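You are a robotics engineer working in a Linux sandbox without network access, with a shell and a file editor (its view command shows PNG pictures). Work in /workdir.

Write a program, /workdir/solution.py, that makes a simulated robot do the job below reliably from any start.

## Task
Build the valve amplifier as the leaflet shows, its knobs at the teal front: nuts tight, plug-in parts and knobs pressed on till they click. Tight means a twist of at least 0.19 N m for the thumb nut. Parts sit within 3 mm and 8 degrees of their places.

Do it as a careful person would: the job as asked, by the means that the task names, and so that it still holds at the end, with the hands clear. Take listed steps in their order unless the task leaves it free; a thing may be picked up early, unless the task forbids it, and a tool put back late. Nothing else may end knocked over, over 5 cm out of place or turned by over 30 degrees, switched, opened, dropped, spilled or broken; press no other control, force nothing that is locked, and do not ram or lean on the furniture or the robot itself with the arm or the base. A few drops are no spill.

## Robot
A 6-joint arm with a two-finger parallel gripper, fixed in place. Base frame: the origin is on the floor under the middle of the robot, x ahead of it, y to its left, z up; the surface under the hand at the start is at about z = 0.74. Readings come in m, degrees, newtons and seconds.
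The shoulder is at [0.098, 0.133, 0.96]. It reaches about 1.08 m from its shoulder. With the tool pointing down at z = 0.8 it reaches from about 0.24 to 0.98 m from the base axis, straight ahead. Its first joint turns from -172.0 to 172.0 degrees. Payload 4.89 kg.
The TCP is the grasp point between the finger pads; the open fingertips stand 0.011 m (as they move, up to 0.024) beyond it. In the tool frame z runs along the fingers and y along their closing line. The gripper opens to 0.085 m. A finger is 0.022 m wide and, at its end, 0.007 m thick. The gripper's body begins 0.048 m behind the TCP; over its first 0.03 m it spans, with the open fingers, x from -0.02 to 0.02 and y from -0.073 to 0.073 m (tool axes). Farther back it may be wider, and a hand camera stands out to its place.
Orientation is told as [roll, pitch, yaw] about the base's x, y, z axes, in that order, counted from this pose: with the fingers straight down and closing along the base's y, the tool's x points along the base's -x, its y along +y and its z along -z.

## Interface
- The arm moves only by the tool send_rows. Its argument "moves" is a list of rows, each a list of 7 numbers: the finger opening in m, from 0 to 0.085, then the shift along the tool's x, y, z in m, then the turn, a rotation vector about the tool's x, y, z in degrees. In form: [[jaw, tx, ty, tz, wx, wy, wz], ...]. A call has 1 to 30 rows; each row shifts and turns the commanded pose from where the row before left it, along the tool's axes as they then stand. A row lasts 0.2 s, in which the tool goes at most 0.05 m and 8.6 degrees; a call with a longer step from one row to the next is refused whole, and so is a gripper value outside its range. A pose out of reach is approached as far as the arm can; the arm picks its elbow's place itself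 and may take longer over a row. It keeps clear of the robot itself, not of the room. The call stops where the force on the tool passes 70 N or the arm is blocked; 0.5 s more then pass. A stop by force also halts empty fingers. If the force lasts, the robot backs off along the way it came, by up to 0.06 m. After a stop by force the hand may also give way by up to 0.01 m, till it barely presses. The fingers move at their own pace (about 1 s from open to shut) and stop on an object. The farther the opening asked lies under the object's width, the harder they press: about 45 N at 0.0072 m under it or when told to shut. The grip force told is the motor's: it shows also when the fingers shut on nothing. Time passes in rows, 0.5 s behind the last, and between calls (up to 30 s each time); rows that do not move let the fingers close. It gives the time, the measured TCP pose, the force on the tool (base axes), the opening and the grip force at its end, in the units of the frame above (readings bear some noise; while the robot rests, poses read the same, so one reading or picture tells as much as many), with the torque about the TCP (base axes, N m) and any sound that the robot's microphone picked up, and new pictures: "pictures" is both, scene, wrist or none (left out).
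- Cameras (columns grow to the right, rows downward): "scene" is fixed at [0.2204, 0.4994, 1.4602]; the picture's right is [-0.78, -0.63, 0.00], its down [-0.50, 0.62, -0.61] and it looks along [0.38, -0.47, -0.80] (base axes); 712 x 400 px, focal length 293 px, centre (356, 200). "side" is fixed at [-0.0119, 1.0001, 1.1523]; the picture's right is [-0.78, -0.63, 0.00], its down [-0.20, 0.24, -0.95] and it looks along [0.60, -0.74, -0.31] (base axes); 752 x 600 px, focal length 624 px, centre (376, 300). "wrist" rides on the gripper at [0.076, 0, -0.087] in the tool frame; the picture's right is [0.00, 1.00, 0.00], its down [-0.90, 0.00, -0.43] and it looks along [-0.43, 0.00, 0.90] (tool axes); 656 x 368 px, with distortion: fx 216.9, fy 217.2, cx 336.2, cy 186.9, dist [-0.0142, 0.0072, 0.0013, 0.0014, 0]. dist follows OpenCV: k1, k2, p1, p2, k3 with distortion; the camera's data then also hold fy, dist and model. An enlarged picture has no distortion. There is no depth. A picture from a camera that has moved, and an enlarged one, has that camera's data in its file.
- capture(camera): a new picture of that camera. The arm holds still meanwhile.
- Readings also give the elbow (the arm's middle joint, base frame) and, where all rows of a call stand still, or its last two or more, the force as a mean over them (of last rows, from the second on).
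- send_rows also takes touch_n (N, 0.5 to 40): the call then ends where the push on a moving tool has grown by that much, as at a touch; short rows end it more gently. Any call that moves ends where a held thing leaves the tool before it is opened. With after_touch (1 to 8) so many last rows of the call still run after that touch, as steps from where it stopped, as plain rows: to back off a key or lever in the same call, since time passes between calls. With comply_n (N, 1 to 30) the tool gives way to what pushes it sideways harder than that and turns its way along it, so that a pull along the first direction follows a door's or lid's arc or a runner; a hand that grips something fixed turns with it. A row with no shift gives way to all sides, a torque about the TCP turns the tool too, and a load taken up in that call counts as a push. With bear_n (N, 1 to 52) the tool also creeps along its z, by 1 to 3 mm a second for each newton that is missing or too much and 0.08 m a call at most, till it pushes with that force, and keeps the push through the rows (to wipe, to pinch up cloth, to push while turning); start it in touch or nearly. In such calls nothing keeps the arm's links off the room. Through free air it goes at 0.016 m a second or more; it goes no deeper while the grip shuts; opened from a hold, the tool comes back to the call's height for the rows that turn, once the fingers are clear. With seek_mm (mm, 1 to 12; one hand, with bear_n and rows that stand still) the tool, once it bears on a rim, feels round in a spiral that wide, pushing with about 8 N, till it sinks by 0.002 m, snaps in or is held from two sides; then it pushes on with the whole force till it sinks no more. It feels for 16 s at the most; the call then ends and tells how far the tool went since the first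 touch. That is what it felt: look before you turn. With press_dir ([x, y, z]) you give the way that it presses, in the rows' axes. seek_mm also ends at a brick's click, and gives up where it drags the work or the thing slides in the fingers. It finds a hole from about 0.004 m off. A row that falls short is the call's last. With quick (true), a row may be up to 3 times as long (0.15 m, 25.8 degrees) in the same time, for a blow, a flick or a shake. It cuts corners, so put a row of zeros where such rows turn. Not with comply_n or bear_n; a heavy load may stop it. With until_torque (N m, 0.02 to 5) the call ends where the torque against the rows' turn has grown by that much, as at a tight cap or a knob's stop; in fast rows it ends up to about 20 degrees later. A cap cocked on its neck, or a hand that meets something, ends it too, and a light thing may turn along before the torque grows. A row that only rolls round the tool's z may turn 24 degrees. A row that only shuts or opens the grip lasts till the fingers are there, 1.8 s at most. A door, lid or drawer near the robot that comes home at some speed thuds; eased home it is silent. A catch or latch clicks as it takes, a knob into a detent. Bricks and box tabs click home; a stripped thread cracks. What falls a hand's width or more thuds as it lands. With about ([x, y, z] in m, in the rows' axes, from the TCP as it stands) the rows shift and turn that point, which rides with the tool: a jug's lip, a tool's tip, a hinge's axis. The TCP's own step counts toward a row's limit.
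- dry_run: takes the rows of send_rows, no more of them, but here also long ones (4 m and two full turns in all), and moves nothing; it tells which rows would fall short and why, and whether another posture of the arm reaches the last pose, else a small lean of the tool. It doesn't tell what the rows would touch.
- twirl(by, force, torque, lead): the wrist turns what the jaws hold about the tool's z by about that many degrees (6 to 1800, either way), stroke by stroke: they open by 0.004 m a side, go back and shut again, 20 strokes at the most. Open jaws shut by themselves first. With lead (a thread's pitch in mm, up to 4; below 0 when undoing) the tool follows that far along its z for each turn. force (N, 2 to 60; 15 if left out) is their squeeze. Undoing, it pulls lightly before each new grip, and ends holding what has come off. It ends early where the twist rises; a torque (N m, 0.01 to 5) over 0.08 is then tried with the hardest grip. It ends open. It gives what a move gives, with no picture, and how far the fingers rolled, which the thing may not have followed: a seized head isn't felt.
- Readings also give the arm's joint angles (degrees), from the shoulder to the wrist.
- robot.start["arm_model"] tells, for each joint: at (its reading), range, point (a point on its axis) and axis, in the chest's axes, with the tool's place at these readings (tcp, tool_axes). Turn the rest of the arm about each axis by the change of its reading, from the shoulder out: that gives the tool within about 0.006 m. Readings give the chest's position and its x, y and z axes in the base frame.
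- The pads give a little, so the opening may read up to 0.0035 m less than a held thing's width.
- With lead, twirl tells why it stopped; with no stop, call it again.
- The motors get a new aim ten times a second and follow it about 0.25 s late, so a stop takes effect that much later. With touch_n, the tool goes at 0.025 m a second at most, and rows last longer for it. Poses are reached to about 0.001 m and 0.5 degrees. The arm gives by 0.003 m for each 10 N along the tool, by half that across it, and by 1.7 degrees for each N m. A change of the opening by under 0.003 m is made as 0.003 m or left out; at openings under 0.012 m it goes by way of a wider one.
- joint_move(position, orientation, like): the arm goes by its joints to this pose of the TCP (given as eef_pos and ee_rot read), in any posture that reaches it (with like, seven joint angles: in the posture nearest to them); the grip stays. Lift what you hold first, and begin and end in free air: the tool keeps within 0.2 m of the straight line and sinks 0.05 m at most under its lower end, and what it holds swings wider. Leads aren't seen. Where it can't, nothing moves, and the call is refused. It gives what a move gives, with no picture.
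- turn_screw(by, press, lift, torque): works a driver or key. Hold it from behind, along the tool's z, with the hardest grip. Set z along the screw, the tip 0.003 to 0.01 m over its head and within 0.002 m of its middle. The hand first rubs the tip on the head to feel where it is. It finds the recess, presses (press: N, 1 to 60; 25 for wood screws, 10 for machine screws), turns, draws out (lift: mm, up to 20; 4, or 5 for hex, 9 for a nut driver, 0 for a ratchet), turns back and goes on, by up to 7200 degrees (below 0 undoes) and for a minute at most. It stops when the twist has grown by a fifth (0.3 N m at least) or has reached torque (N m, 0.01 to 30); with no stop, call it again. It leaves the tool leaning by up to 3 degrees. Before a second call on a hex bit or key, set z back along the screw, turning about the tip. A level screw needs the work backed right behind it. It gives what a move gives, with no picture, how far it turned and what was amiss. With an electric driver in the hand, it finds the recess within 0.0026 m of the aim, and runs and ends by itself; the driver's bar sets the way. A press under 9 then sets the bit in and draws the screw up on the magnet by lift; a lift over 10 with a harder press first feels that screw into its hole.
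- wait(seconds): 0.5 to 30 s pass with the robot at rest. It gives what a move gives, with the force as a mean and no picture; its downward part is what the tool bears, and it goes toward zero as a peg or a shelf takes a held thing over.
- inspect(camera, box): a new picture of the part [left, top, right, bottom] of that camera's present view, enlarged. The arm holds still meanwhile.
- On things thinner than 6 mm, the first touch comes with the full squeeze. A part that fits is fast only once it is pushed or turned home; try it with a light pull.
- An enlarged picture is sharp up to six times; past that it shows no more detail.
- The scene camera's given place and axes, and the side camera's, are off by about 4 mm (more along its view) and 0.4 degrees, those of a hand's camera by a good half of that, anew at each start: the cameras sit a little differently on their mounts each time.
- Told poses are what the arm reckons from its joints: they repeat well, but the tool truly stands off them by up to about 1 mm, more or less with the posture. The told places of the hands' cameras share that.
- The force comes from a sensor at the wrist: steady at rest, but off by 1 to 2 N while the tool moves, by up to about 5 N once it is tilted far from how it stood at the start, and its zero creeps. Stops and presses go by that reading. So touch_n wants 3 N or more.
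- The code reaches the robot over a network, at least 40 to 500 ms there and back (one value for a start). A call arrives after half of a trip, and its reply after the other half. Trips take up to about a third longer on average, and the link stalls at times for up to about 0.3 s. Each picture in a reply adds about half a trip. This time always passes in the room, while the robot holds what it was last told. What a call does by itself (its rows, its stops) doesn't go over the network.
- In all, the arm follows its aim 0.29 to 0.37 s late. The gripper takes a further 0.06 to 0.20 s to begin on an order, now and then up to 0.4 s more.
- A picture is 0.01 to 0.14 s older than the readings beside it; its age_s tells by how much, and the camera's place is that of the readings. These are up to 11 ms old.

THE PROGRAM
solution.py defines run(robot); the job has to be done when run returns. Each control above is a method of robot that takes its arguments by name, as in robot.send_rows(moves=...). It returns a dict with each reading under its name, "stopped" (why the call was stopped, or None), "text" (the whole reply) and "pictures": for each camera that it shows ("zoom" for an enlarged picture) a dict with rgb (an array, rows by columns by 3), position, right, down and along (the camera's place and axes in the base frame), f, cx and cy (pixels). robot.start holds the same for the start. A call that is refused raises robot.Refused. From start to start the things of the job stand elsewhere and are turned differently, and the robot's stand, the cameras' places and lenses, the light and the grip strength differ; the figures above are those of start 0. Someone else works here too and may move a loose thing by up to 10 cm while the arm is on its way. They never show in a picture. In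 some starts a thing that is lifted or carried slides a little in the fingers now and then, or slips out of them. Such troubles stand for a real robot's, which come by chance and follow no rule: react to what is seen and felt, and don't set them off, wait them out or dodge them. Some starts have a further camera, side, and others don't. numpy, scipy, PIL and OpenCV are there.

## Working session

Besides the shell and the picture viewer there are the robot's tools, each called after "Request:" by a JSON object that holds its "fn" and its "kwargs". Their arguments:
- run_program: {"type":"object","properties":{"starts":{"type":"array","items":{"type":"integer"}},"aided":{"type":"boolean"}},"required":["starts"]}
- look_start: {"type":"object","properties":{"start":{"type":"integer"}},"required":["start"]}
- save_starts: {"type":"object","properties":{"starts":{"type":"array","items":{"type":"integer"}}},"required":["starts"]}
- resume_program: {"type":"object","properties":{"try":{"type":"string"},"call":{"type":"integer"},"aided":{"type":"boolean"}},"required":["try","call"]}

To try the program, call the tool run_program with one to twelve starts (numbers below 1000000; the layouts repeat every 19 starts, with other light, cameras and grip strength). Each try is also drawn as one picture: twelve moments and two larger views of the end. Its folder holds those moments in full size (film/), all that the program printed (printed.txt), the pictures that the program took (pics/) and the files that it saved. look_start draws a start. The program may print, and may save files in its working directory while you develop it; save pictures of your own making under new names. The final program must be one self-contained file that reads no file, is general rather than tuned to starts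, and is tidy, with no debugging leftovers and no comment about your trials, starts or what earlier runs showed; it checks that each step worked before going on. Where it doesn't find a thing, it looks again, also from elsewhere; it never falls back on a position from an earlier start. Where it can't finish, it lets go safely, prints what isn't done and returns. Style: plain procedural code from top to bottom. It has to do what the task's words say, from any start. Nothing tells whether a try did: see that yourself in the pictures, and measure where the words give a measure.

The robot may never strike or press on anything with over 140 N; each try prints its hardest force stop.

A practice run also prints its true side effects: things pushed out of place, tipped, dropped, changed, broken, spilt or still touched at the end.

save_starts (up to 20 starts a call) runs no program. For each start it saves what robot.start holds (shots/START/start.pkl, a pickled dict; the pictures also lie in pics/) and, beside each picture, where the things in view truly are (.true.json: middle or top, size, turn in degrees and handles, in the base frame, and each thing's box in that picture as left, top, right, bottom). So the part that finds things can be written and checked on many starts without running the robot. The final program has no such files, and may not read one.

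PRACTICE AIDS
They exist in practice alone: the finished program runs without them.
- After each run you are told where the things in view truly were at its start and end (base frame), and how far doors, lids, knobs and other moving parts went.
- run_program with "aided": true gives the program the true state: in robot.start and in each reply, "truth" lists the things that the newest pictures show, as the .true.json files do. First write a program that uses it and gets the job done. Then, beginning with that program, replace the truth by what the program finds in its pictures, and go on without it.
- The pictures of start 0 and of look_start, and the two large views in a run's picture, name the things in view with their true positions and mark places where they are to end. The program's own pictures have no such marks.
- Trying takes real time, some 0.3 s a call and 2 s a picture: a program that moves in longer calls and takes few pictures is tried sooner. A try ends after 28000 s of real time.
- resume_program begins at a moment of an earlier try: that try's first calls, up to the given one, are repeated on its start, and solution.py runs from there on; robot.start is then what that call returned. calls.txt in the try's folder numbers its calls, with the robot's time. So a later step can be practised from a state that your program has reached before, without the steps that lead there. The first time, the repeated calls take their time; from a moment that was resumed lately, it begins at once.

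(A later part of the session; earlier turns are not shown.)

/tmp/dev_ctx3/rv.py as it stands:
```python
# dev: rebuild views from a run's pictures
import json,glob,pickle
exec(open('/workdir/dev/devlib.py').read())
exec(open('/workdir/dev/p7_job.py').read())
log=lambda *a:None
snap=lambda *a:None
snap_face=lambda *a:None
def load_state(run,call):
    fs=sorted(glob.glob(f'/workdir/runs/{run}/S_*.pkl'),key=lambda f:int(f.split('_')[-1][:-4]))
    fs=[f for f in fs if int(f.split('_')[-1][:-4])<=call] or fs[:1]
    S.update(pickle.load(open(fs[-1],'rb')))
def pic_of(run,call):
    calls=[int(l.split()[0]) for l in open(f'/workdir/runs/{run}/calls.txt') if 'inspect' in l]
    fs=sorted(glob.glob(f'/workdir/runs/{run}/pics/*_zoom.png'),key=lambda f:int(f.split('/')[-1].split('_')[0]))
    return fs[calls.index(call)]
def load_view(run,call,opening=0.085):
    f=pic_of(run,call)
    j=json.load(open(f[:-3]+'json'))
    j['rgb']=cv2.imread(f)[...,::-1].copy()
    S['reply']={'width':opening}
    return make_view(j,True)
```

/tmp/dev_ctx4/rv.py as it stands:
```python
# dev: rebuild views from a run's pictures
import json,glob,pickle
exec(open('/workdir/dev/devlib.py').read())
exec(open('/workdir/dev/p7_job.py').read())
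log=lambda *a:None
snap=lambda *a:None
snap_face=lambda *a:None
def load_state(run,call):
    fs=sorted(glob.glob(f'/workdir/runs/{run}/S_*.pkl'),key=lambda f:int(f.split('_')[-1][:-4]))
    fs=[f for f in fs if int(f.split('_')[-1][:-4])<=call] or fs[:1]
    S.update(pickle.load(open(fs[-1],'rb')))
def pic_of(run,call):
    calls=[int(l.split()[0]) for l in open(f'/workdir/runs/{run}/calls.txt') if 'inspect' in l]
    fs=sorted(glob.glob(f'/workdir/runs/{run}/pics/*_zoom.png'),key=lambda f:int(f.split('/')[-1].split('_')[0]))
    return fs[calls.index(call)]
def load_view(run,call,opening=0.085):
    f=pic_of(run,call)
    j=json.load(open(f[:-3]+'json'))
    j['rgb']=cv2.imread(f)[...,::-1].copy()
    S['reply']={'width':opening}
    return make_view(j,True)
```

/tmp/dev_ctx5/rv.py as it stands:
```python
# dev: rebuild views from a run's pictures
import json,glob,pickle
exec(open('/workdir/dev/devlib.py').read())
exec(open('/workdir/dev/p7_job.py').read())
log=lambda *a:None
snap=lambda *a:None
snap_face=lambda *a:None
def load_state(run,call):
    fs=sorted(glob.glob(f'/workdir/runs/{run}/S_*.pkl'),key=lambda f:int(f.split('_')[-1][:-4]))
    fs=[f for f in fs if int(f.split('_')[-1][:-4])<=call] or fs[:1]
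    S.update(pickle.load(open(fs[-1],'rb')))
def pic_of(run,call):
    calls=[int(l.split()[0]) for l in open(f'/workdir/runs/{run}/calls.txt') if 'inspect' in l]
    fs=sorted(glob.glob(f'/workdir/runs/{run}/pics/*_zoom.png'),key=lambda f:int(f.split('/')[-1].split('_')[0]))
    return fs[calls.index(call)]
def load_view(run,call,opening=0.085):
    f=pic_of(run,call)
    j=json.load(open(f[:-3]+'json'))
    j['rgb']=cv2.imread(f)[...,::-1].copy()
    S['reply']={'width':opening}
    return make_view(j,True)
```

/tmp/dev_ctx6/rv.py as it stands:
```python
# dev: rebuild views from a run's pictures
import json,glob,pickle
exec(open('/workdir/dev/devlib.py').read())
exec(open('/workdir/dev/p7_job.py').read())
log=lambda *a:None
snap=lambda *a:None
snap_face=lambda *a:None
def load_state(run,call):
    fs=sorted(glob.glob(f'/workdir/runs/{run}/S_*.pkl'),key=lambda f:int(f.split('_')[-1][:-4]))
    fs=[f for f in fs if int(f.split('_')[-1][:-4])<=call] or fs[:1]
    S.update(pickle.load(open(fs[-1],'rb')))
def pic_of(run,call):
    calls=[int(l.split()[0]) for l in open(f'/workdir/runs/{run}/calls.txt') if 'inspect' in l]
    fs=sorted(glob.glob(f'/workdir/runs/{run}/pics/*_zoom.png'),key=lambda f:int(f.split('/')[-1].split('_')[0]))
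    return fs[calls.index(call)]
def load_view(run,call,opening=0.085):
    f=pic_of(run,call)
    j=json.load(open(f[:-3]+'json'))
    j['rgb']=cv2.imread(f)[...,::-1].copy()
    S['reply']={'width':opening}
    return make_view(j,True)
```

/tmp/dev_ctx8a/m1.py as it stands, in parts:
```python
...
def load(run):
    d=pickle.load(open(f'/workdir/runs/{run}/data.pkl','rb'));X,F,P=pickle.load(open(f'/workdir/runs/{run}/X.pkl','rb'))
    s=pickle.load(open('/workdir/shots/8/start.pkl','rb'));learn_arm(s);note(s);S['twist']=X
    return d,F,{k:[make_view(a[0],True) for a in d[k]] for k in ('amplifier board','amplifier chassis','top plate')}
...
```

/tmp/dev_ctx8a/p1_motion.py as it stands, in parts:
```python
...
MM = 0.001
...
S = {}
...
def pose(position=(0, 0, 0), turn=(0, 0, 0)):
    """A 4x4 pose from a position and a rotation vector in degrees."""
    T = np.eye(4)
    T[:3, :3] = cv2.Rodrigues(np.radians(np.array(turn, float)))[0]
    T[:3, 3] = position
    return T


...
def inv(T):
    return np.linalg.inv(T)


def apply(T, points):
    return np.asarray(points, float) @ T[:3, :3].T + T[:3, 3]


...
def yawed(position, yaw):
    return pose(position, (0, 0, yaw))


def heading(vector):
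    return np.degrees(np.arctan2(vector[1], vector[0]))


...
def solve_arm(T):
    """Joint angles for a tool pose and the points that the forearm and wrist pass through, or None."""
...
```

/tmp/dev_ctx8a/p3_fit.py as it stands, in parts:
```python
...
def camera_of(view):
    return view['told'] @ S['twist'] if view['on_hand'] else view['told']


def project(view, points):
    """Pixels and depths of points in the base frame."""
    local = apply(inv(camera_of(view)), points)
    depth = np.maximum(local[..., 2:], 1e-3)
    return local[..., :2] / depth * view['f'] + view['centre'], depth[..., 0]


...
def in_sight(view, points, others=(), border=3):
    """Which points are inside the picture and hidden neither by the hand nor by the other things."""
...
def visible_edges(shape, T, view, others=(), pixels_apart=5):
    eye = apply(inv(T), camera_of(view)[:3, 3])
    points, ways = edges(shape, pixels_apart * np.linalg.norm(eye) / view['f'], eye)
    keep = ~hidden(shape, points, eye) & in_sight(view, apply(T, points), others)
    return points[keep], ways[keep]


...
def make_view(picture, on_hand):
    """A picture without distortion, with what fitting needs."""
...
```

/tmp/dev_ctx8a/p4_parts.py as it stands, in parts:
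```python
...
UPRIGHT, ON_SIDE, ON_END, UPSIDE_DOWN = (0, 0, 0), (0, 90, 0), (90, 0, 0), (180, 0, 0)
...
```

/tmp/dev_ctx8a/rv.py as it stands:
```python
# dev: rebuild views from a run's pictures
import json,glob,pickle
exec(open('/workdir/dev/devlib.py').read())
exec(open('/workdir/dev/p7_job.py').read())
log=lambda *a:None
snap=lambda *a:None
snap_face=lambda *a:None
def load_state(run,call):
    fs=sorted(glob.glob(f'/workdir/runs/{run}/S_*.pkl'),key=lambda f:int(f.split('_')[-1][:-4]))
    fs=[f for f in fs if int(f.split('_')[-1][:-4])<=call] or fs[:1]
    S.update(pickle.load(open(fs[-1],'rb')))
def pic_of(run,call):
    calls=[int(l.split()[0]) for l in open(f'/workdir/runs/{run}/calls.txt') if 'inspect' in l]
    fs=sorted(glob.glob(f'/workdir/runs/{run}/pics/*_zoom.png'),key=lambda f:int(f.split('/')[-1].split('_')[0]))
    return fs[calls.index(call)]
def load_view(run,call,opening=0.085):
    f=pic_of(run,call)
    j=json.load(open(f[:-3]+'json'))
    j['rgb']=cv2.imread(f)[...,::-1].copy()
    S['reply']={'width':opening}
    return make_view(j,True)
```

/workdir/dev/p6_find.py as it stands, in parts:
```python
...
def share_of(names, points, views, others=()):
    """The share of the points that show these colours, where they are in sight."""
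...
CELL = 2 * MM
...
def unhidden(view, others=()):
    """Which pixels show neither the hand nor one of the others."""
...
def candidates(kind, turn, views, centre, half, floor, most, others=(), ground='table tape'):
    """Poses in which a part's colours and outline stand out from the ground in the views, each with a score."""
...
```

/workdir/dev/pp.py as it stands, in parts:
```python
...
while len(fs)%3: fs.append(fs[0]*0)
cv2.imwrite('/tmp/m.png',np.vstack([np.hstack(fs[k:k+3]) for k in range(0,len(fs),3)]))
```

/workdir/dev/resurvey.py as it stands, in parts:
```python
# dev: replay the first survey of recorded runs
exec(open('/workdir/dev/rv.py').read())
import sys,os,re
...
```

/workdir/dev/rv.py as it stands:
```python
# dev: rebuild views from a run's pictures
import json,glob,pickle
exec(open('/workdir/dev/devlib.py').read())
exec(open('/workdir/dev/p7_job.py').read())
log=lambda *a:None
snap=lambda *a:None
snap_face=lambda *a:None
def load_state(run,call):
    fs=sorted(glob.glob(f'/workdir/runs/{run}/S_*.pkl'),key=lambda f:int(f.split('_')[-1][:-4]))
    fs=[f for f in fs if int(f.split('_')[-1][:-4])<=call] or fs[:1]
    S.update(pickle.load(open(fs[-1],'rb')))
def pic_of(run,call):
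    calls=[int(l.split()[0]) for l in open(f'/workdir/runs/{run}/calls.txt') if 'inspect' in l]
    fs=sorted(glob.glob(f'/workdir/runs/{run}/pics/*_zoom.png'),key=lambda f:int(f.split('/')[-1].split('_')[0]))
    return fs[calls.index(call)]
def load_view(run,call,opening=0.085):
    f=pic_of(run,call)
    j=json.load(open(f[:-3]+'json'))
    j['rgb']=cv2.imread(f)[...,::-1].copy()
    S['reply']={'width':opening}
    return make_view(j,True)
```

```bash
cd /workdir; grep -c slipped runs/034*/log.txt | cut -d: -f2 | paste -sd+ | bc; grep -h "  ! " runs/034_start115/log.txt runs/034_start129/log.txt runs/034_start127/log.txt | grep -v "left the tool\|'heard': 'snap'}\|twist at" | cut -c1-260 | head -40; grep -c EXC runs/034*/log.txt | grep -v ":0"
```

```text
  1916 c899    ! send_rows {'the tool went since the first touch': [0.0004, 0.0007, -0.0448], 'stopped': 'stopped in row 5: it sank and bears again, or is held from two sides; the commanded pose is now the measured one'}
  2170 c1027    ! send_rows {'the tool went since the first touch': [0.0022, -0.0029, -0.0052], 'stopped': 'stopped in row 5: it sank and bears again, or is held from two sides; the commanded pose is now the measured one'}
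  2176 c1030    ! send_rows {'the tool went since the first touch': [-0.0018, 0.0018, -0.0025]}
  2196 c1033    ! send_rows {'the tool went since the first touch': [0.0017, 0.0007, -0.0012]}
  2217 c1036    ! send_rows {'the tool went since the first touch': [0.0019, 0.0019, -0.0023]}
  2245 c1045    ! send_rows {'the tool went since the first touch': [-0.0006, -0.0023, -0.0017]}
  2266 c1048    ! send_rows {'the tool went since the first touch': [0.0101, -0.0033, 0.0001]}bash: bc: command not found
```

```bash
cd /workdir; cat > dev/cs.py <<'E'
# dev: recovery cases of a run
exec(open('/workdir/dev/rv.py').read())
import os
np.set_printoptions(precision=3,suppress=True,linewidth=200)
_calls={}
def view_of(run,light):
    if run not in _calls:
        calls=[int(l.split()[0]) for l in open(f'/workdir/runs/{run}/calls.txt') if 'inspect' in l]
        fs=sorted(glob.glob(f'/workdir/runs/{run}/pics/*_zoom.png'),key=lambda f:int(f.split('/')[-1].split('_')[0]))
        _calls[run]=dict(zip(calls,fs))
    f=_calls[run][light['call']]
    j=json.load(open(f[:-3]+'json')); j['rgb']=cv2.imread(f)[...,::-1].copy()
    S['reply']={'width':light['opening']}
    return make_view(j,True)|{k:light[k] for k in ('call','frame','stock')}
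def load_case(f):
    run=f.split('/')[-2]; c=pickle.load(open(f,'rb')); S.clear(); S.update(c['S']); c['run']=run
    c['light']=c['views']; c['views']=[view_of(run,l) for l in c['light']]
    return c
def cases(pat,name):
    return sorted(glob.glob(f'/workdir/runs/{pat}/case_*_{name}.pkl'),key=lambda f:(f.split('/')[-2],int(f.split('_')[-2])))
def case_file(start,call):
    run=sorted(glob.glob(f'/workdir/runs/*_start{start}'))[-1]
    fs=sorted(glob.glob(run+'/case_*.pkl'),key=lambda f:abs(int(f.split('_')[-2])-call))
    return fs[0]
def overlay(view,items,others=(),gain=1.3):
    im=np.clip(view['rgb'][...,::-1]*gain,0,255).astype(np.uint8).copy()
    for shape,T,col in items:
        p,w=visible_edges(shape,T,view,others)
        if len(p):
            for u,v in project(view,apply(T,p))[0]: cv2.circle(im,(int(u*16),int(v*16)),14,col,-1,cv2.LINE_AA,4)
    return im
def crop(im,view,point,size,out=220):
    (u,v),d=project(view,point); r=size*view['f']/d
    M=np.array([[-out/2/r,0,out/2+u*out/2/r],[0,-out/2/r,out/2+v*out/2/r]])
    return cv2.warpAffine(im,M,(out,out),flags=cv2.INTER_AREA)
def sheet(ims,cols,path='/tmp/m.png'):
    ims=list(ims)
    while len(ims)%cols: ims.append(ims[0]*0)
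    cv2.imwrite(path,np.vstack([np.hstack(ims[k:k+cols]) for k in range(0,len(ims),cols)]))
def label(im,t): cv2.putText(im,str(t),(2,12),0,0.42,(0,255,255),1,cv2.LINE_AA); return im
E
grep -n "found\|trouble\|spots\|DONE\|plan " runs/034_start115/log.txt | sed -n '/DONE relay/,$p' | cut -c1-190 | tail -62
```

```text
326:  1608 c750 found sleeve 0.88 <620.3 -545.5 747.5|107.0 27.8 -114.1>
329:  1622 c756 plan sleeve True <0.0 0.0 41.5|178.5 -23.5 0.0> <635.4 -518.1 765.0|-0.0 0.0 153.9>
336:  1655 c771 DONE sleeve
338:  1682 c783 plan sleeve True <0.0 0.0 41.5|127.3 127.3 0.0> <467.0 -433.9 765.0|-0.0 0.0 48.9>
344:  1697 c792 trouble the sleeve slipped out of the fingers
345:  1728 c809 spots sleeve [[0.79 [290.69 -852.44 760.04]] [0.66 [6.69 -934.44 748.04]] [0.66 [40.69 -896.44 748.04]]]
346:  1728 c809 found sleeve 0.79 <291.0 -852.7 742.2|-1.8 1.1 115.1>
350:  1742 c815 plan sleeve False <0.0 0.0 -0.5|0.0 0.0 180.0> <374.7 -504.4 774.0|155.9 -90.0 -0.0>
355:  1762 c824 trouble the sleeve slipped out of the fingers
356:  1792 c841 spots sleeve [[0.80 [364.69 -640.44 754.04]] [0.66 [6.69 -934.44 748.04]] [0.66 [40.69 -896.44 748.04]]]
357:  1792 c841 found sleeve 0.80 <366.2 -639.4 774.8|167.9 54.0 -14.6>
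360:  1806 c847 plan sleeve False <12.3 0.0 4.7|68.9 -0.0 -166.3> <566.7 -312.4 774.0|177.3 -31.3 -0.0>
362:  1811 c849 plan sleeve False <0.0 17.7 2.7|27.4 -27.4 86.9> <348.5 -584.4 747.5|20.5 -116.4 -116.4>
369:  1858 c868 plan sleeve False <-19.8 0.0 29.3|166.3 0.0 68.9> <566.7 -312.4 740.0|0.0 0.0 140.0>
375:  1896 c885 plan sleeve True <0.0 0.0 41.5|178.5 23.5 0.0> <467.0 -433.9 765.0|-0.0 0.0 123.9>
385:  1925 c902 DONE sleeve
387:  1950 c914 trouble the sleeve cannot be gripped where it lies
388:  1984 c931 spots sleeve [[0.62 [602.69 -556.44 748.04]] [0.33 [606.69 -518.44 808.04]] [0.18 [826.69 -818.44 754.04]]]
389:  1984 c931 found sleeve 0.62 <590.3 -561.5 751.9|-23.9 94.9 21.1>
392:  1999 c937 trouble the sleeve cannot be gripped where it lies
393:  2034 c954 spots sleeve [[0.43 [604.69 -554.44 748.04]] [0.33 [606.69 -518.44 808.04]] [0.26 [572.69 -1176.44 748.04]]]
394:  2034 c954 found sleeve 0.43 <620.2 -545.5 747.6|105.6 26.4 -116.4>
397:  2047 c960 trouble the sleeve cannot be gripped where it lies
398:  2082 c977 spots sleeve [[0.33 [606.69 -518.44 808.04]] [0.30 [604.69 -554.44 748.04]] [0.26 [572.69 -1174.44 748.04]]]
399:  2082 c977 found sleeve 0.73 <590.4 -562.3 747.5|-22.3 88.0 22.3>
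402:  2096 c983 trouble the sleeve cannot be gripped where it lies
403:  2130 c1000 spots sleeve [[0.33 [606.69 -518.44 808.04]] [0.28 [576.69 -1178.44 748.04]] [0.28 [560.69 -1194.44 748.04]]]
404:  2130 c1000 found sleeve 0.33 <613.7 -537.1 771.3|-55.9 6.8 157.1>
408:  2144 c1006 trouble the sleeve is not where it was
409:  2176 c1023 spots sleeve [[0.33 [606.69 -514.44 814.04]] [0.21 [604.69 -554.44 748.04]] [0.19 [806.69 -782.44 790.04]]]
410:  2176 c1023 found sleeve 0.33 <621.6 -509.2 815.8|111.9 18.7 -121.3>
414:  2190 c1029 trouble the sleeve is not where it was
415:  2221 c1046 spots sleeve [[0.23 [606.69 -514.44 814.04]] [0.21 [602.69 -556.44 748.04]] [0.17 [828.69 -822.44 748.04]]]
416:  2257 c1060 spots sleeve [[0.66 [6.69 -934.44 748.04]] [0.66 [40.69 -896.44 748.04]] [0.50 [94.69 -944.44 748.04]]]
417:  2257 c1060 found sleeve 0.66 <29.5 -913.1 747.4|83.2 38.9 -106.9>
420:  2264 c1064 trouble the sleeve is not where it was
421:  2296 c1081 spots sleeve [[0.66 [6.69 -934.44 748.04]] [0.66 [40.69 -896.44 748.04]] [0.51 [94.69 -944.44 748.04]]]
423:  2338 c1105 found plate 1.32 <481.4 -765.4 756.9|-0.2 -0.0 -178.9>
425:  2338 c1105 found holder 1.16 <296.8 -778.8 740.0|-0.0 0.0 149.5>
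426:  2338 c1105 found nut 1.32 <342.9 -644.1 740.0|0.0 0.0 0.0>
427:  2338 c1105 found knob 1.31 <694.8 -627.8 740.0|-0.0 0.0 -0.0>
429:  2338 c1105 found nut 1.27 <413.4 -654.3 740.0|0.0 -0.0 -0.0>
430:  2338 c1105 found nut 1.26 <294.5 -512.2 740.0|-0.0 -0.0 -0.0>
431:  2338 c1105 found nut 1.26 <418.7 -579.4 740.0|0.0 0.0 0.0>
432:  2338 c1105 found valve 1.24 <320.1 -792.5 745.0|-0.0 0.0 149.5>
434:  2338 c1105 found knob 1.23 <684.6 -501.6 740.0|-0.0 -0.0 0.0>
436:  2338 c1105 found knob 1.17 <593.3 -586.1 740.0|-0.0 0.0 0.0>
438:  2338 c1105 found valve 1.14 <273.5 -765.1 745.0|-0.0 0.0 149.5>
440:  2338 c1105 found sleeve 0.96 <163.9 -548.4 740.0|0.0 0.0 -0.0>
444:  2361 c1111 trouble the sleeve is not where it was
445:  2395 c1128 spots sleeve [[0.66 [6.69 -934.44 748.04]] [0.66 [40.69 -896.44 748.04]] [0.47 [94.69 -944.44 748.04]]]
446:  2395 c1128 found sleeve 0.66 <8.6 -941.8 747.3|-40.2 80.5 42.1>
450:  2405 c1132 trouble the sleeve is not where it was
451:  2437 c1149 spots sleeve [[0.66 [40.69 -896.44 748.04]] [0.47 [94.69 -942.44 748.04]] [0.32 [8.69 -934.44 748.04]]]
452:  2437 c1149 found sleeve 0.66 <20.9 -886.5 747.5|12.5 88.1 -12.7>
455:  2453 c1155 trouble the sleeve is not where it was
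456:  2487 c1172 spots sleeve [[0.35 [6.69 -962.44 748.04]] [0.34 [578.69 -1178.44 748.04]] [0.34 [574.69 -1160.44 754.04]]]
457:  2487 c1172 found sleeve 0.35 <14.1 -977.5 747.3|-85.7 53.0 90.2>
461:  2495 c1176 trouble the sleeve is not where it was
462:  2528 c1193 spots sleeve [[0.32 [6.69 -924.44 748.04]] [0.32 [6.69 -922.44 748.04]] [0.25 [6.69 -962.44 748.04]]]
463:  2528 c1193 found sleeve 0.81 <272.5 -1091.1 747.5|0.9 90.0 -0.9>
467:  2538 c1199 trouble the sleeve is not where it was
```

View /workdir/runs/034_start115/film.png

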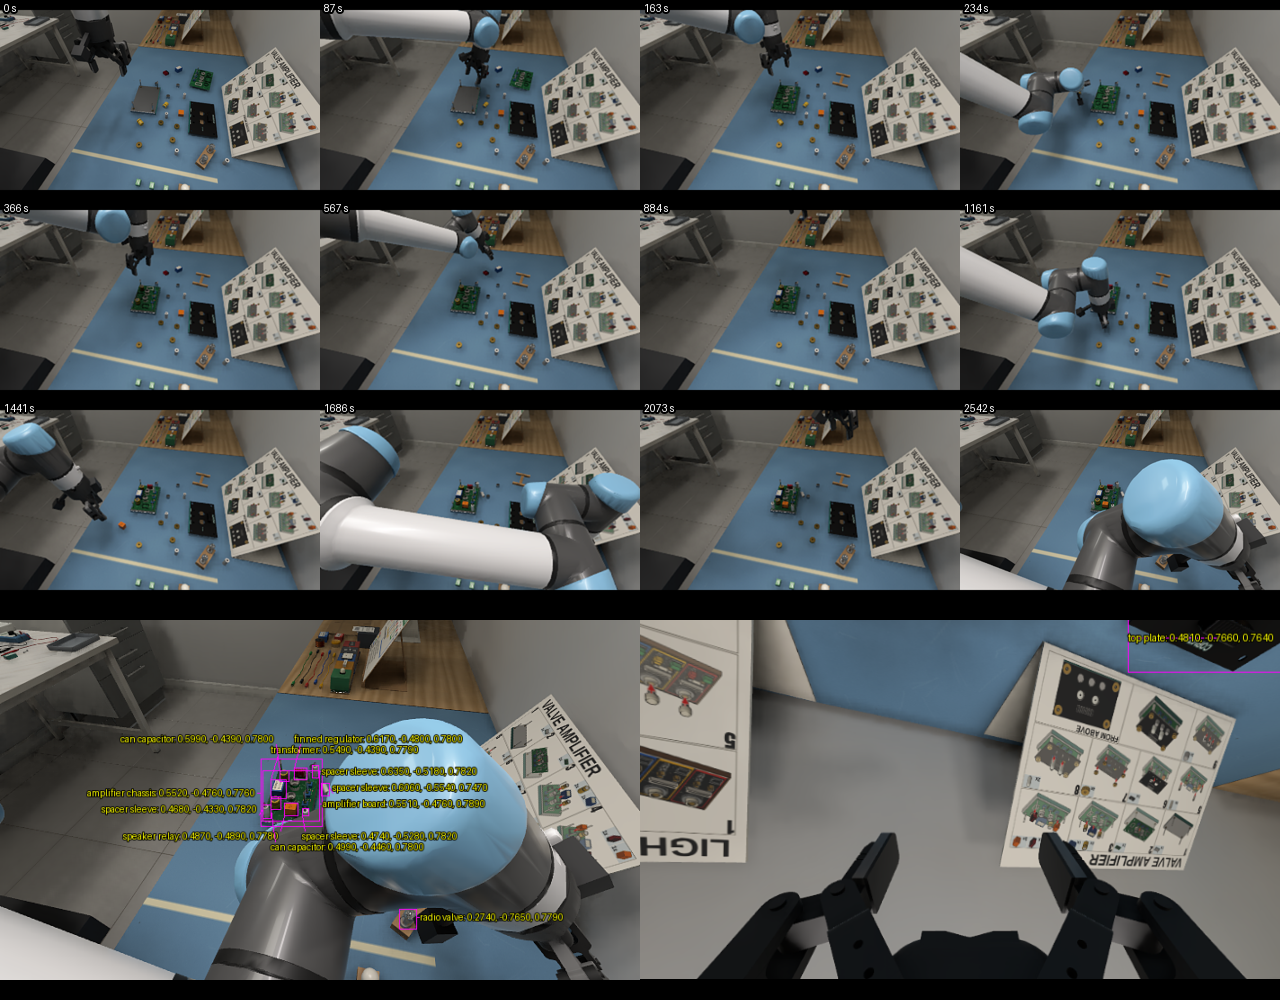

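```bash
cd /workdir; cat > /tmp/c1.py <<'E'
exec(open('/workdir/dev/cs.py').read())
import sys
ims=[]
for s in sys.argv[1:]:
  start,x,y=s.split(','); P=np.array([float(x),float(y),0.76])
  seen=set()
  for f in cases(f'034_start{start}','spots'):
    c=pickle.load(open(f,'rb')); S.clear(); S.update(c['S']); run=f.split('/')[-2]
    for l in c['views']:
        for k in (l['earlier'],l):
            if k['call'] in seen: continue
            seen.add(k['call'])
            cam=k['tool']@S['mount']
            if np.linalg.norm((cam[:3,3]-P)[:2])<0.3:
                v=view_of(run,k)
                if in_sight(v,P[None],border=10)[0]: ims.append((k['call'],label(cv2.resize(v['rgb'][::-1,::-1,::-1].copy(),(328,184),interpolation=cv2.INTER_AREA),f"{start}:{k['call']}")))
ims=[im for _,im in sorted(ims,key=lambda a:a[0])][:20]
sheet(ims,5)
E
python3 /tmp/c1.py 115,0.1,-0.92; grep "spots" runs/034_start129/log.txt | cut -c1-170 | tail -24
```

```text
  1672 c723 spots sleeve [[0.88 [475.72 504.77 748.27]] [0.56 [559.72 642.77 838.27]] [0.39 [407.72 502.77 748.27]]]
  1924 c829 spots sleeve [[0.55 [561.72 644.77 832.27]] [0.55 [413.72 498.77 748.27]] [0.46 [559.72 670.77 772.27]]]
  1974 c852 spots sleeve [[0.66 [129.72 734.77 748.27]] [0.45 [565.72 672.77 754.27]] [0.39 [413.72 498.77 748.27]]]
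  2027 c875 spots sleeve [[0.55 [407.72 502.77 748.27]] [0.48 [559.72 670.77 772.27]] [0.45 [1123.72 598.77 748.27]]]
  2172 c941 spots sleeve [[0.82 [443.72 284.77 754.27]] [0.42 [1311.72 388.77 748.27]] [0.40 [561.72 648.77 826.27]]]
  2504 c1090 spots nut [[0.55 [775.72 254.77 748.27]] [0.16 [809.72 252.77 808.27]] [0.15 [757.72 708.77 748.27]]]
  2630 c1145 spots valve [[0.75 [381.72 448.77 748.27]] [0.22 [559.72 640.77 844.27]] [0.21 [863.72 382.77 760.27]]]
  2801 c1219 spots valve [[0.84 [409.72 398.77 748.27]] [0.83 [417.72 380.77 748.27]] [0.57 [1075.72 786.77 748.27]]]
  3055 c1327 spots knob [[0.76 [597.72 594.77 754.27]] [0.45 [567.72 670.77 748.27]] [0.24 [865.72 378.77 754.27]]]
  3145 c1370 spots knob [[0.65 [129.72 734.77 748.27]] [0.53 [569.72 672.77 748.27]] [0.37 [1297.72 368.77 790.27]]]
  3199 c1393 spots knob [[0.60 [153.72 726.77 802.27]] [0.54 [569.72 672.77 748.27]] [0.27 [1291.72 366.77 790.27]]]
  3269 c1426 spots knob [[0.76 [597.72 594.77 754.27]] [0.48 [567.72 672.77 748.27]] [0.23 [867.72 376.77 748.27]]]
  3385 c1478 spots knob [[0.39 [1155.72 714.77 748.27]] [0.38 [1139.72 706.77 754.27]] [0.34 [1299.72 368.77 790.27]]]
  3426 c1495 spots knob [[0.25 [865.72 384.77 754.27]] [0.19 [597.72 594.77 748.27]] [0.18 [867.72 422.77 748.27]]]
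  3475 c1518 spots knob [[0.18 [867.72 386.77 748.27]] [0.18 [867.72 330.77 748.27]] [0.15 [867.72 446.77 748.27]]]
  3514 c1534 spots knob [[0.41 [155.72 726.77 808.27]] [0.19 [865.72 446.77 748.27]] [0.19 [597.72 594.77 748.27]]]
  3589 c1566 spots knob [[0.70 [581.72 446.77 820.27]] [0.35 [575.72 478.77 748.27]] [0.27 [633.72 488.77 766.27]]]
  3643 c1589 spots knob [[0.49 [581.72 446.77 820.27]] [0.35 [573.72 476.77 748.27]] [0.26 [631.72 486.77 766.27]]]
  3698 c1612 spots knob [[0.34 [575.72 476.77 748.27]] [0.34 [583.72 448.77 814.27]] [0.26 [631.72 492.77 760.27]]]
  3744 c1635 spots knob [[0.34 [581.72 446.77 820.27]] [0.26 [631.72 492.77 760.27]] [0.24 [575.72 478.77 748.27]]]
  3853 c1684 spots knob [[0.64 [1001.72 -9.23 748.27]] [0.63 [967.72 -37.23 748.27]] [0.58 [955.72 -81.23 748.27]]]
  3904 c1707 spots knob [[0.66 [973.72 -73.23 748.27]] [0.63 [907.72 -89.23 748.27]] [0.55 [875.72 -105.23 844.27]]]
  3953 c1730 spots knob [[0.63 [909.72 -85.23 748.27]] [0.55 [875.72 -105.23 844.27]] [0.46 [973.72 -73.23 748.27]]]
  4014 c1757 spots knob [[0.46 [973.72 -73.23 748.27]] [0.44 [913.72 -91.23 748.27]] [0.40 [1003.72 -15.23 748.27]]]
```

View /tmp/m.png

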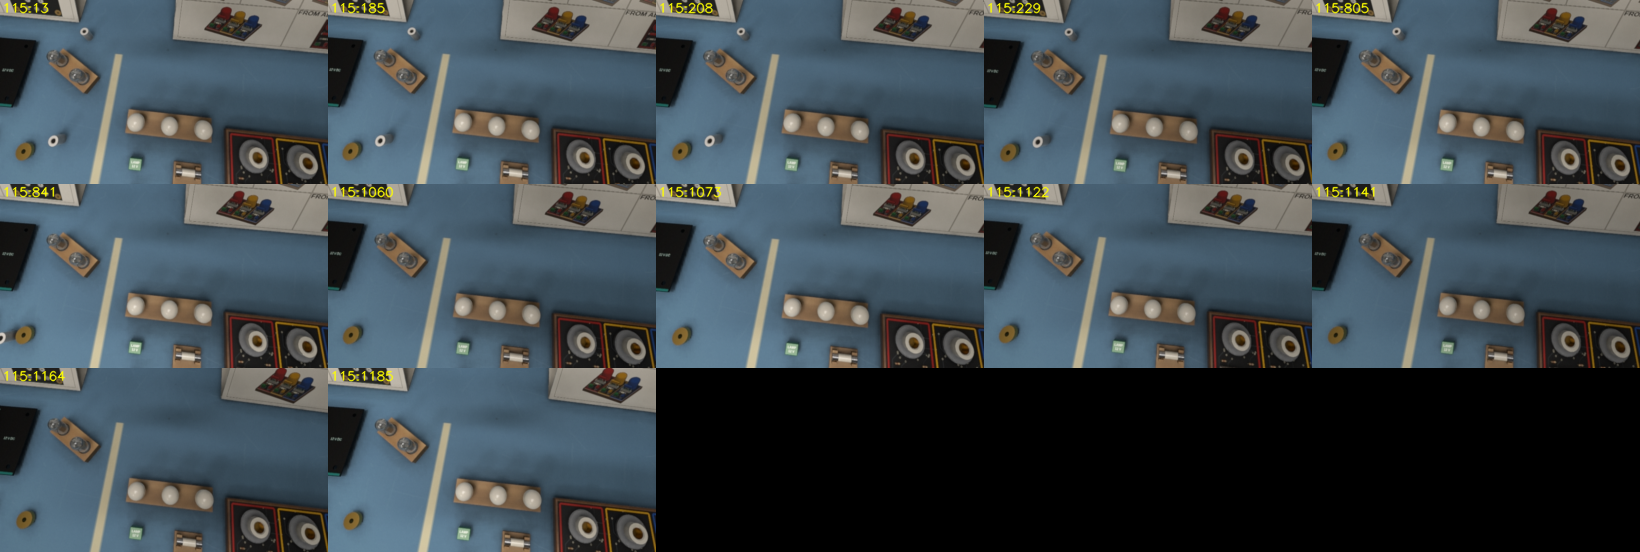

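```bash
cd /workdir; cat > /tmp/c2.py <<'E'
exec(open('/workdir/dev/cs.py').read())
f=case_file(115,809); c=load_case(f); run=c['run']
tiles=[view_of(run,l) for l in S['tiles']]
centre=S['centre']; print(centre, [np.round(T[:3,3],3) for s,T in S['clutter'] if len(s)==1 and s[0,5]>0.2])
sheetp = np.c_[np.mgrid[-0.2:0.2:0.02, 0.01:0.2:0.02].reshape(2, -1).T, np.zeros(200)]
for match, T in candidates('hem', UPRIGHT, tiles, centre, 0.8, S['table'], 30, ground='table'):
    T = yawed(T[:3, 3], heading(T[:3, 0]) + (180 if apply(inv(T), centre)[1] > 0 else 0)) @ pose((0, -9 * MM, 0), (60, 0, 0))
    paper, table, ink = (share_of(names, apply(T, sheetp), tiles) for names in ('grey tape', 'table', 'green'))
    if paper-3*table>0.2: print(round(match,2),np.round(T[:3,3],3),round(heading(T[:3,0])),round(paper,2),round(table,2),round(ink,3))
half=0.9;corner=centre[:2]-half;cells=int(2*half/CELL)
acc=np.zeros((cells,cells,3));n=np.zeros((cells,cells,1))
plane = np.array([[0, CELL, corner[0]], [CELL, 0, corner[1]], [0, 0, S['table']], [0, 0, 1]])
for v in tiles:
    lens = np.array([[v['f'], 0, v['centre'][0]], [0, v['f'], v['centre'][1]], [0, 0, 1]]);H=lens @ (inv(camera_of(v)) @ plane)[:3]
    m=cv2.warpPerspective(unhidden(v),H,(cells,cells),flags=cv2.WARP_INVERSE_MAP)[...,None]
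    acc+=m*cv2.warpPerspective(v['rgb'][...,::-1].astype(np.float32),H,(cells,cells),flags=cv2.WARP_INVERSE_MAP);n+=m
im=np.uint8(np.clip(acc/np.maximum(n,.1)*1.3,0,255))
pix=lambda p:(int((p[1]-corner[1])/CELL),int((p[0]-corner[0])/CELL))
for call in (785,811,813,815,817):
    try: v=view_of(run,dict(call=call,opening=.085,frame=0,stock=0))
    except KeyError: continue
    q,chain=solve_arm(v['tool']); print(call,np.round(v['tool'][:3,3],3),np.round(chain[:,2],2))
    for p in chain: cv2.circle(im,pix(p),int(0.06/CELL),(0,0,255),1)
    cv2.circle(im,pix(v['tool'][:3,3]),5,(0,255,255),-1)
cv2.imwrite('/tmp/m.png',im[::-1,::-1])
E
python3 /tmp/c2.py; sed -n '/^78[0-9] /p;/^79[0-3] /p' runs/034_start115/calls.txt | tr '\n' ';'
```

```text
[ 0.607 -0.672  0.74 ] [array([ 0.531, -0.883,  0.74 ])]
0.49 [ 0.529 -0.873  0.74 ] 180 0.93 0.0 0.048
0.34 [ 0.771 -0.253  0.74 ] 0 0.91 0.07 0.0
0.26 [0.623 0.113 0.74 ] 0 0.97 0.0 0.0
0.25 [0.513 0.113 0.74 ] 0 0.96 0.0 0.0
0.24 [0.529 0.113 0.74 ] 0 0.97 0.0 0.0
0.24 [0.531 0.113 0.74 ] 0 0.97 0.0 0.0
0.24 [0.533 0.113 0.74 ] 0 0.97 0.0 0.0
0.24 [0.535 0.113 0.74 ] 0 0.97 0.0 0.0
0.24 [0.537 0.113 0.74 ] 0 0.97 0.0 0.0
0.24 [0.539 0.113 0.74 ] 0 0.97 0.0 0.0
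0.24 [0.541 0.113 0.74 ] 0 0.97 0.0 0.0
0.24 [0.543 0.113 0.74 ] 0 0.97 0.0 0.0
0.24 [0.545 0.113 0.74 ] 0 0.97 0.0 0.0
0.24 [0.547 0.113 0.74 ] 0 0.97 0.0 0.0
0.24 [0.549 0.113 0.74 ] 0 0.97 0.0 0.0
0.24 [0.551 0.113 0.74 ] 0 0.97 0.0 0.0
0.24 [0.553 0.113 0.74 ] 0 0.97 0.0 0.0
0.24 [0.555 0.113 0.74 ] 0 0.97 0.0 0.0
0.24 [0.557 0.113 0.74 ] 0 0.97 0.0 0.0
0.24 [0.559 0.113 0.74 ] 0 0.97 0.0 0.0
0.24 [0.561 0.113 0.74 ] 0 0.97 0.0 0.0
0.24 [0.563 0.113 0.74 ] 0 0.97 0.0 0.0
0.24 [0.565 0.113 0.74 ] 0 0.97 0.0 0.0
0.24 [0.567 0.113 0.74 ] 0 0.97 0.0 0.0
0.24 [0.569 0.113 0.74 ] 0 0.97 0.0 0.0
0.24 [0.571 0.113 0.74 ] 0 0.97 0.0 0.0
0.24 [0.573 0.113 0.74 ] 0 0.97 0.0 0.0
785 [ 0.29  -0.851  0.841] [1.11 1.1  1.09 1.08 1.08 1.08 1.08 1.01]
811 [ 0.279 -0.86   0.842] [1.11 1.1  1.09 1.08 1.08 1.08 1.08 1.01]
813 [ 0.267 -0.762  0.891] [1.16 1.13 1.09 1.05 1.05 1.05 1.1  1.04]
815 [ 0.304 -0.853  0.841] [1.11 1.1  1.09 1.08 1.08 1.08 1.08 1.01]
817 [ 0.291 -0.852  0.835] [1.11 1.1  1.09 1.08 1.08 1.08 1.08 1.01]
780 1677.8 s send_rows;781 1678.0 s inspect;782 1682.0 s send_rows;783 1682.2 s inspect;784 1686.4 s send_rows;785 1686.6 s inspect;786 1688.5 s send_rows;787 1690.9 s send_rows;788 1692.5 s send_rows;789 1692.8 s inspect;790 1694.7 s send_rows;791 1696.3 s send_rows;792 1697.4 s send_rows;793 1698.4 s send_rows;
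```

View /tmp/m.png

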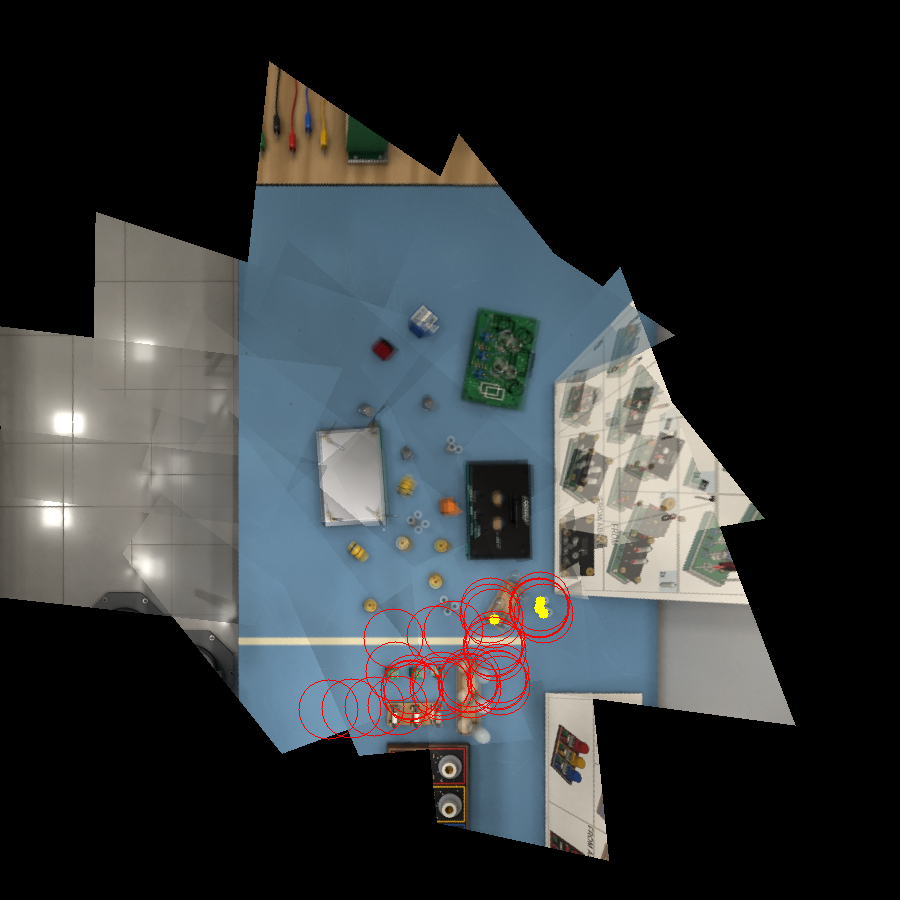

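```bash
cd /workdir; wc -l dev/*.py; ls runs | tail -15
```

```text
    51 dev/ba.py
    35 dev/bench.py
    11 dev/build.py
    11 dev/chk.py
    40 dev/cs.py
   171 dev/devlib.py
    16 dev/drops.py
    11 dev/ed.py
    32 dev/inject.py
    30 dev/lib0.py
    35 dev/m1.py
    11 dev/m2.py
    14 dev/m3.py
    27 dev/mock.py
    13 dev/mont.py
    11 dev/mont2.py
    48 dev/offline.py
    21 dev/orth.py
    74 dev/p0_debug.py
   192 dev/p1_motion.py
    91 dev/p2_shapes.py
   139 dev/p3_fit.py
    75 dev/p4_parts.py
   334 dev/p5_plan.py
   388 dev/p6_find.py
   536 dev/p7_job.py
    11 dev/pp.py
    25 dev/resurvey.py
    21 dev/rv.py
    14 dev/shp.py
    19 dev/survey_collect.py
    18 dev/sv.py
  2525 total
033_start109
033_start110
033_start111
034_start114
034_start115
034_start116
034_start117
034_start118
034_start120
034_start123
034_start125
034_start127
034_start129
034_start131
034_start132
```

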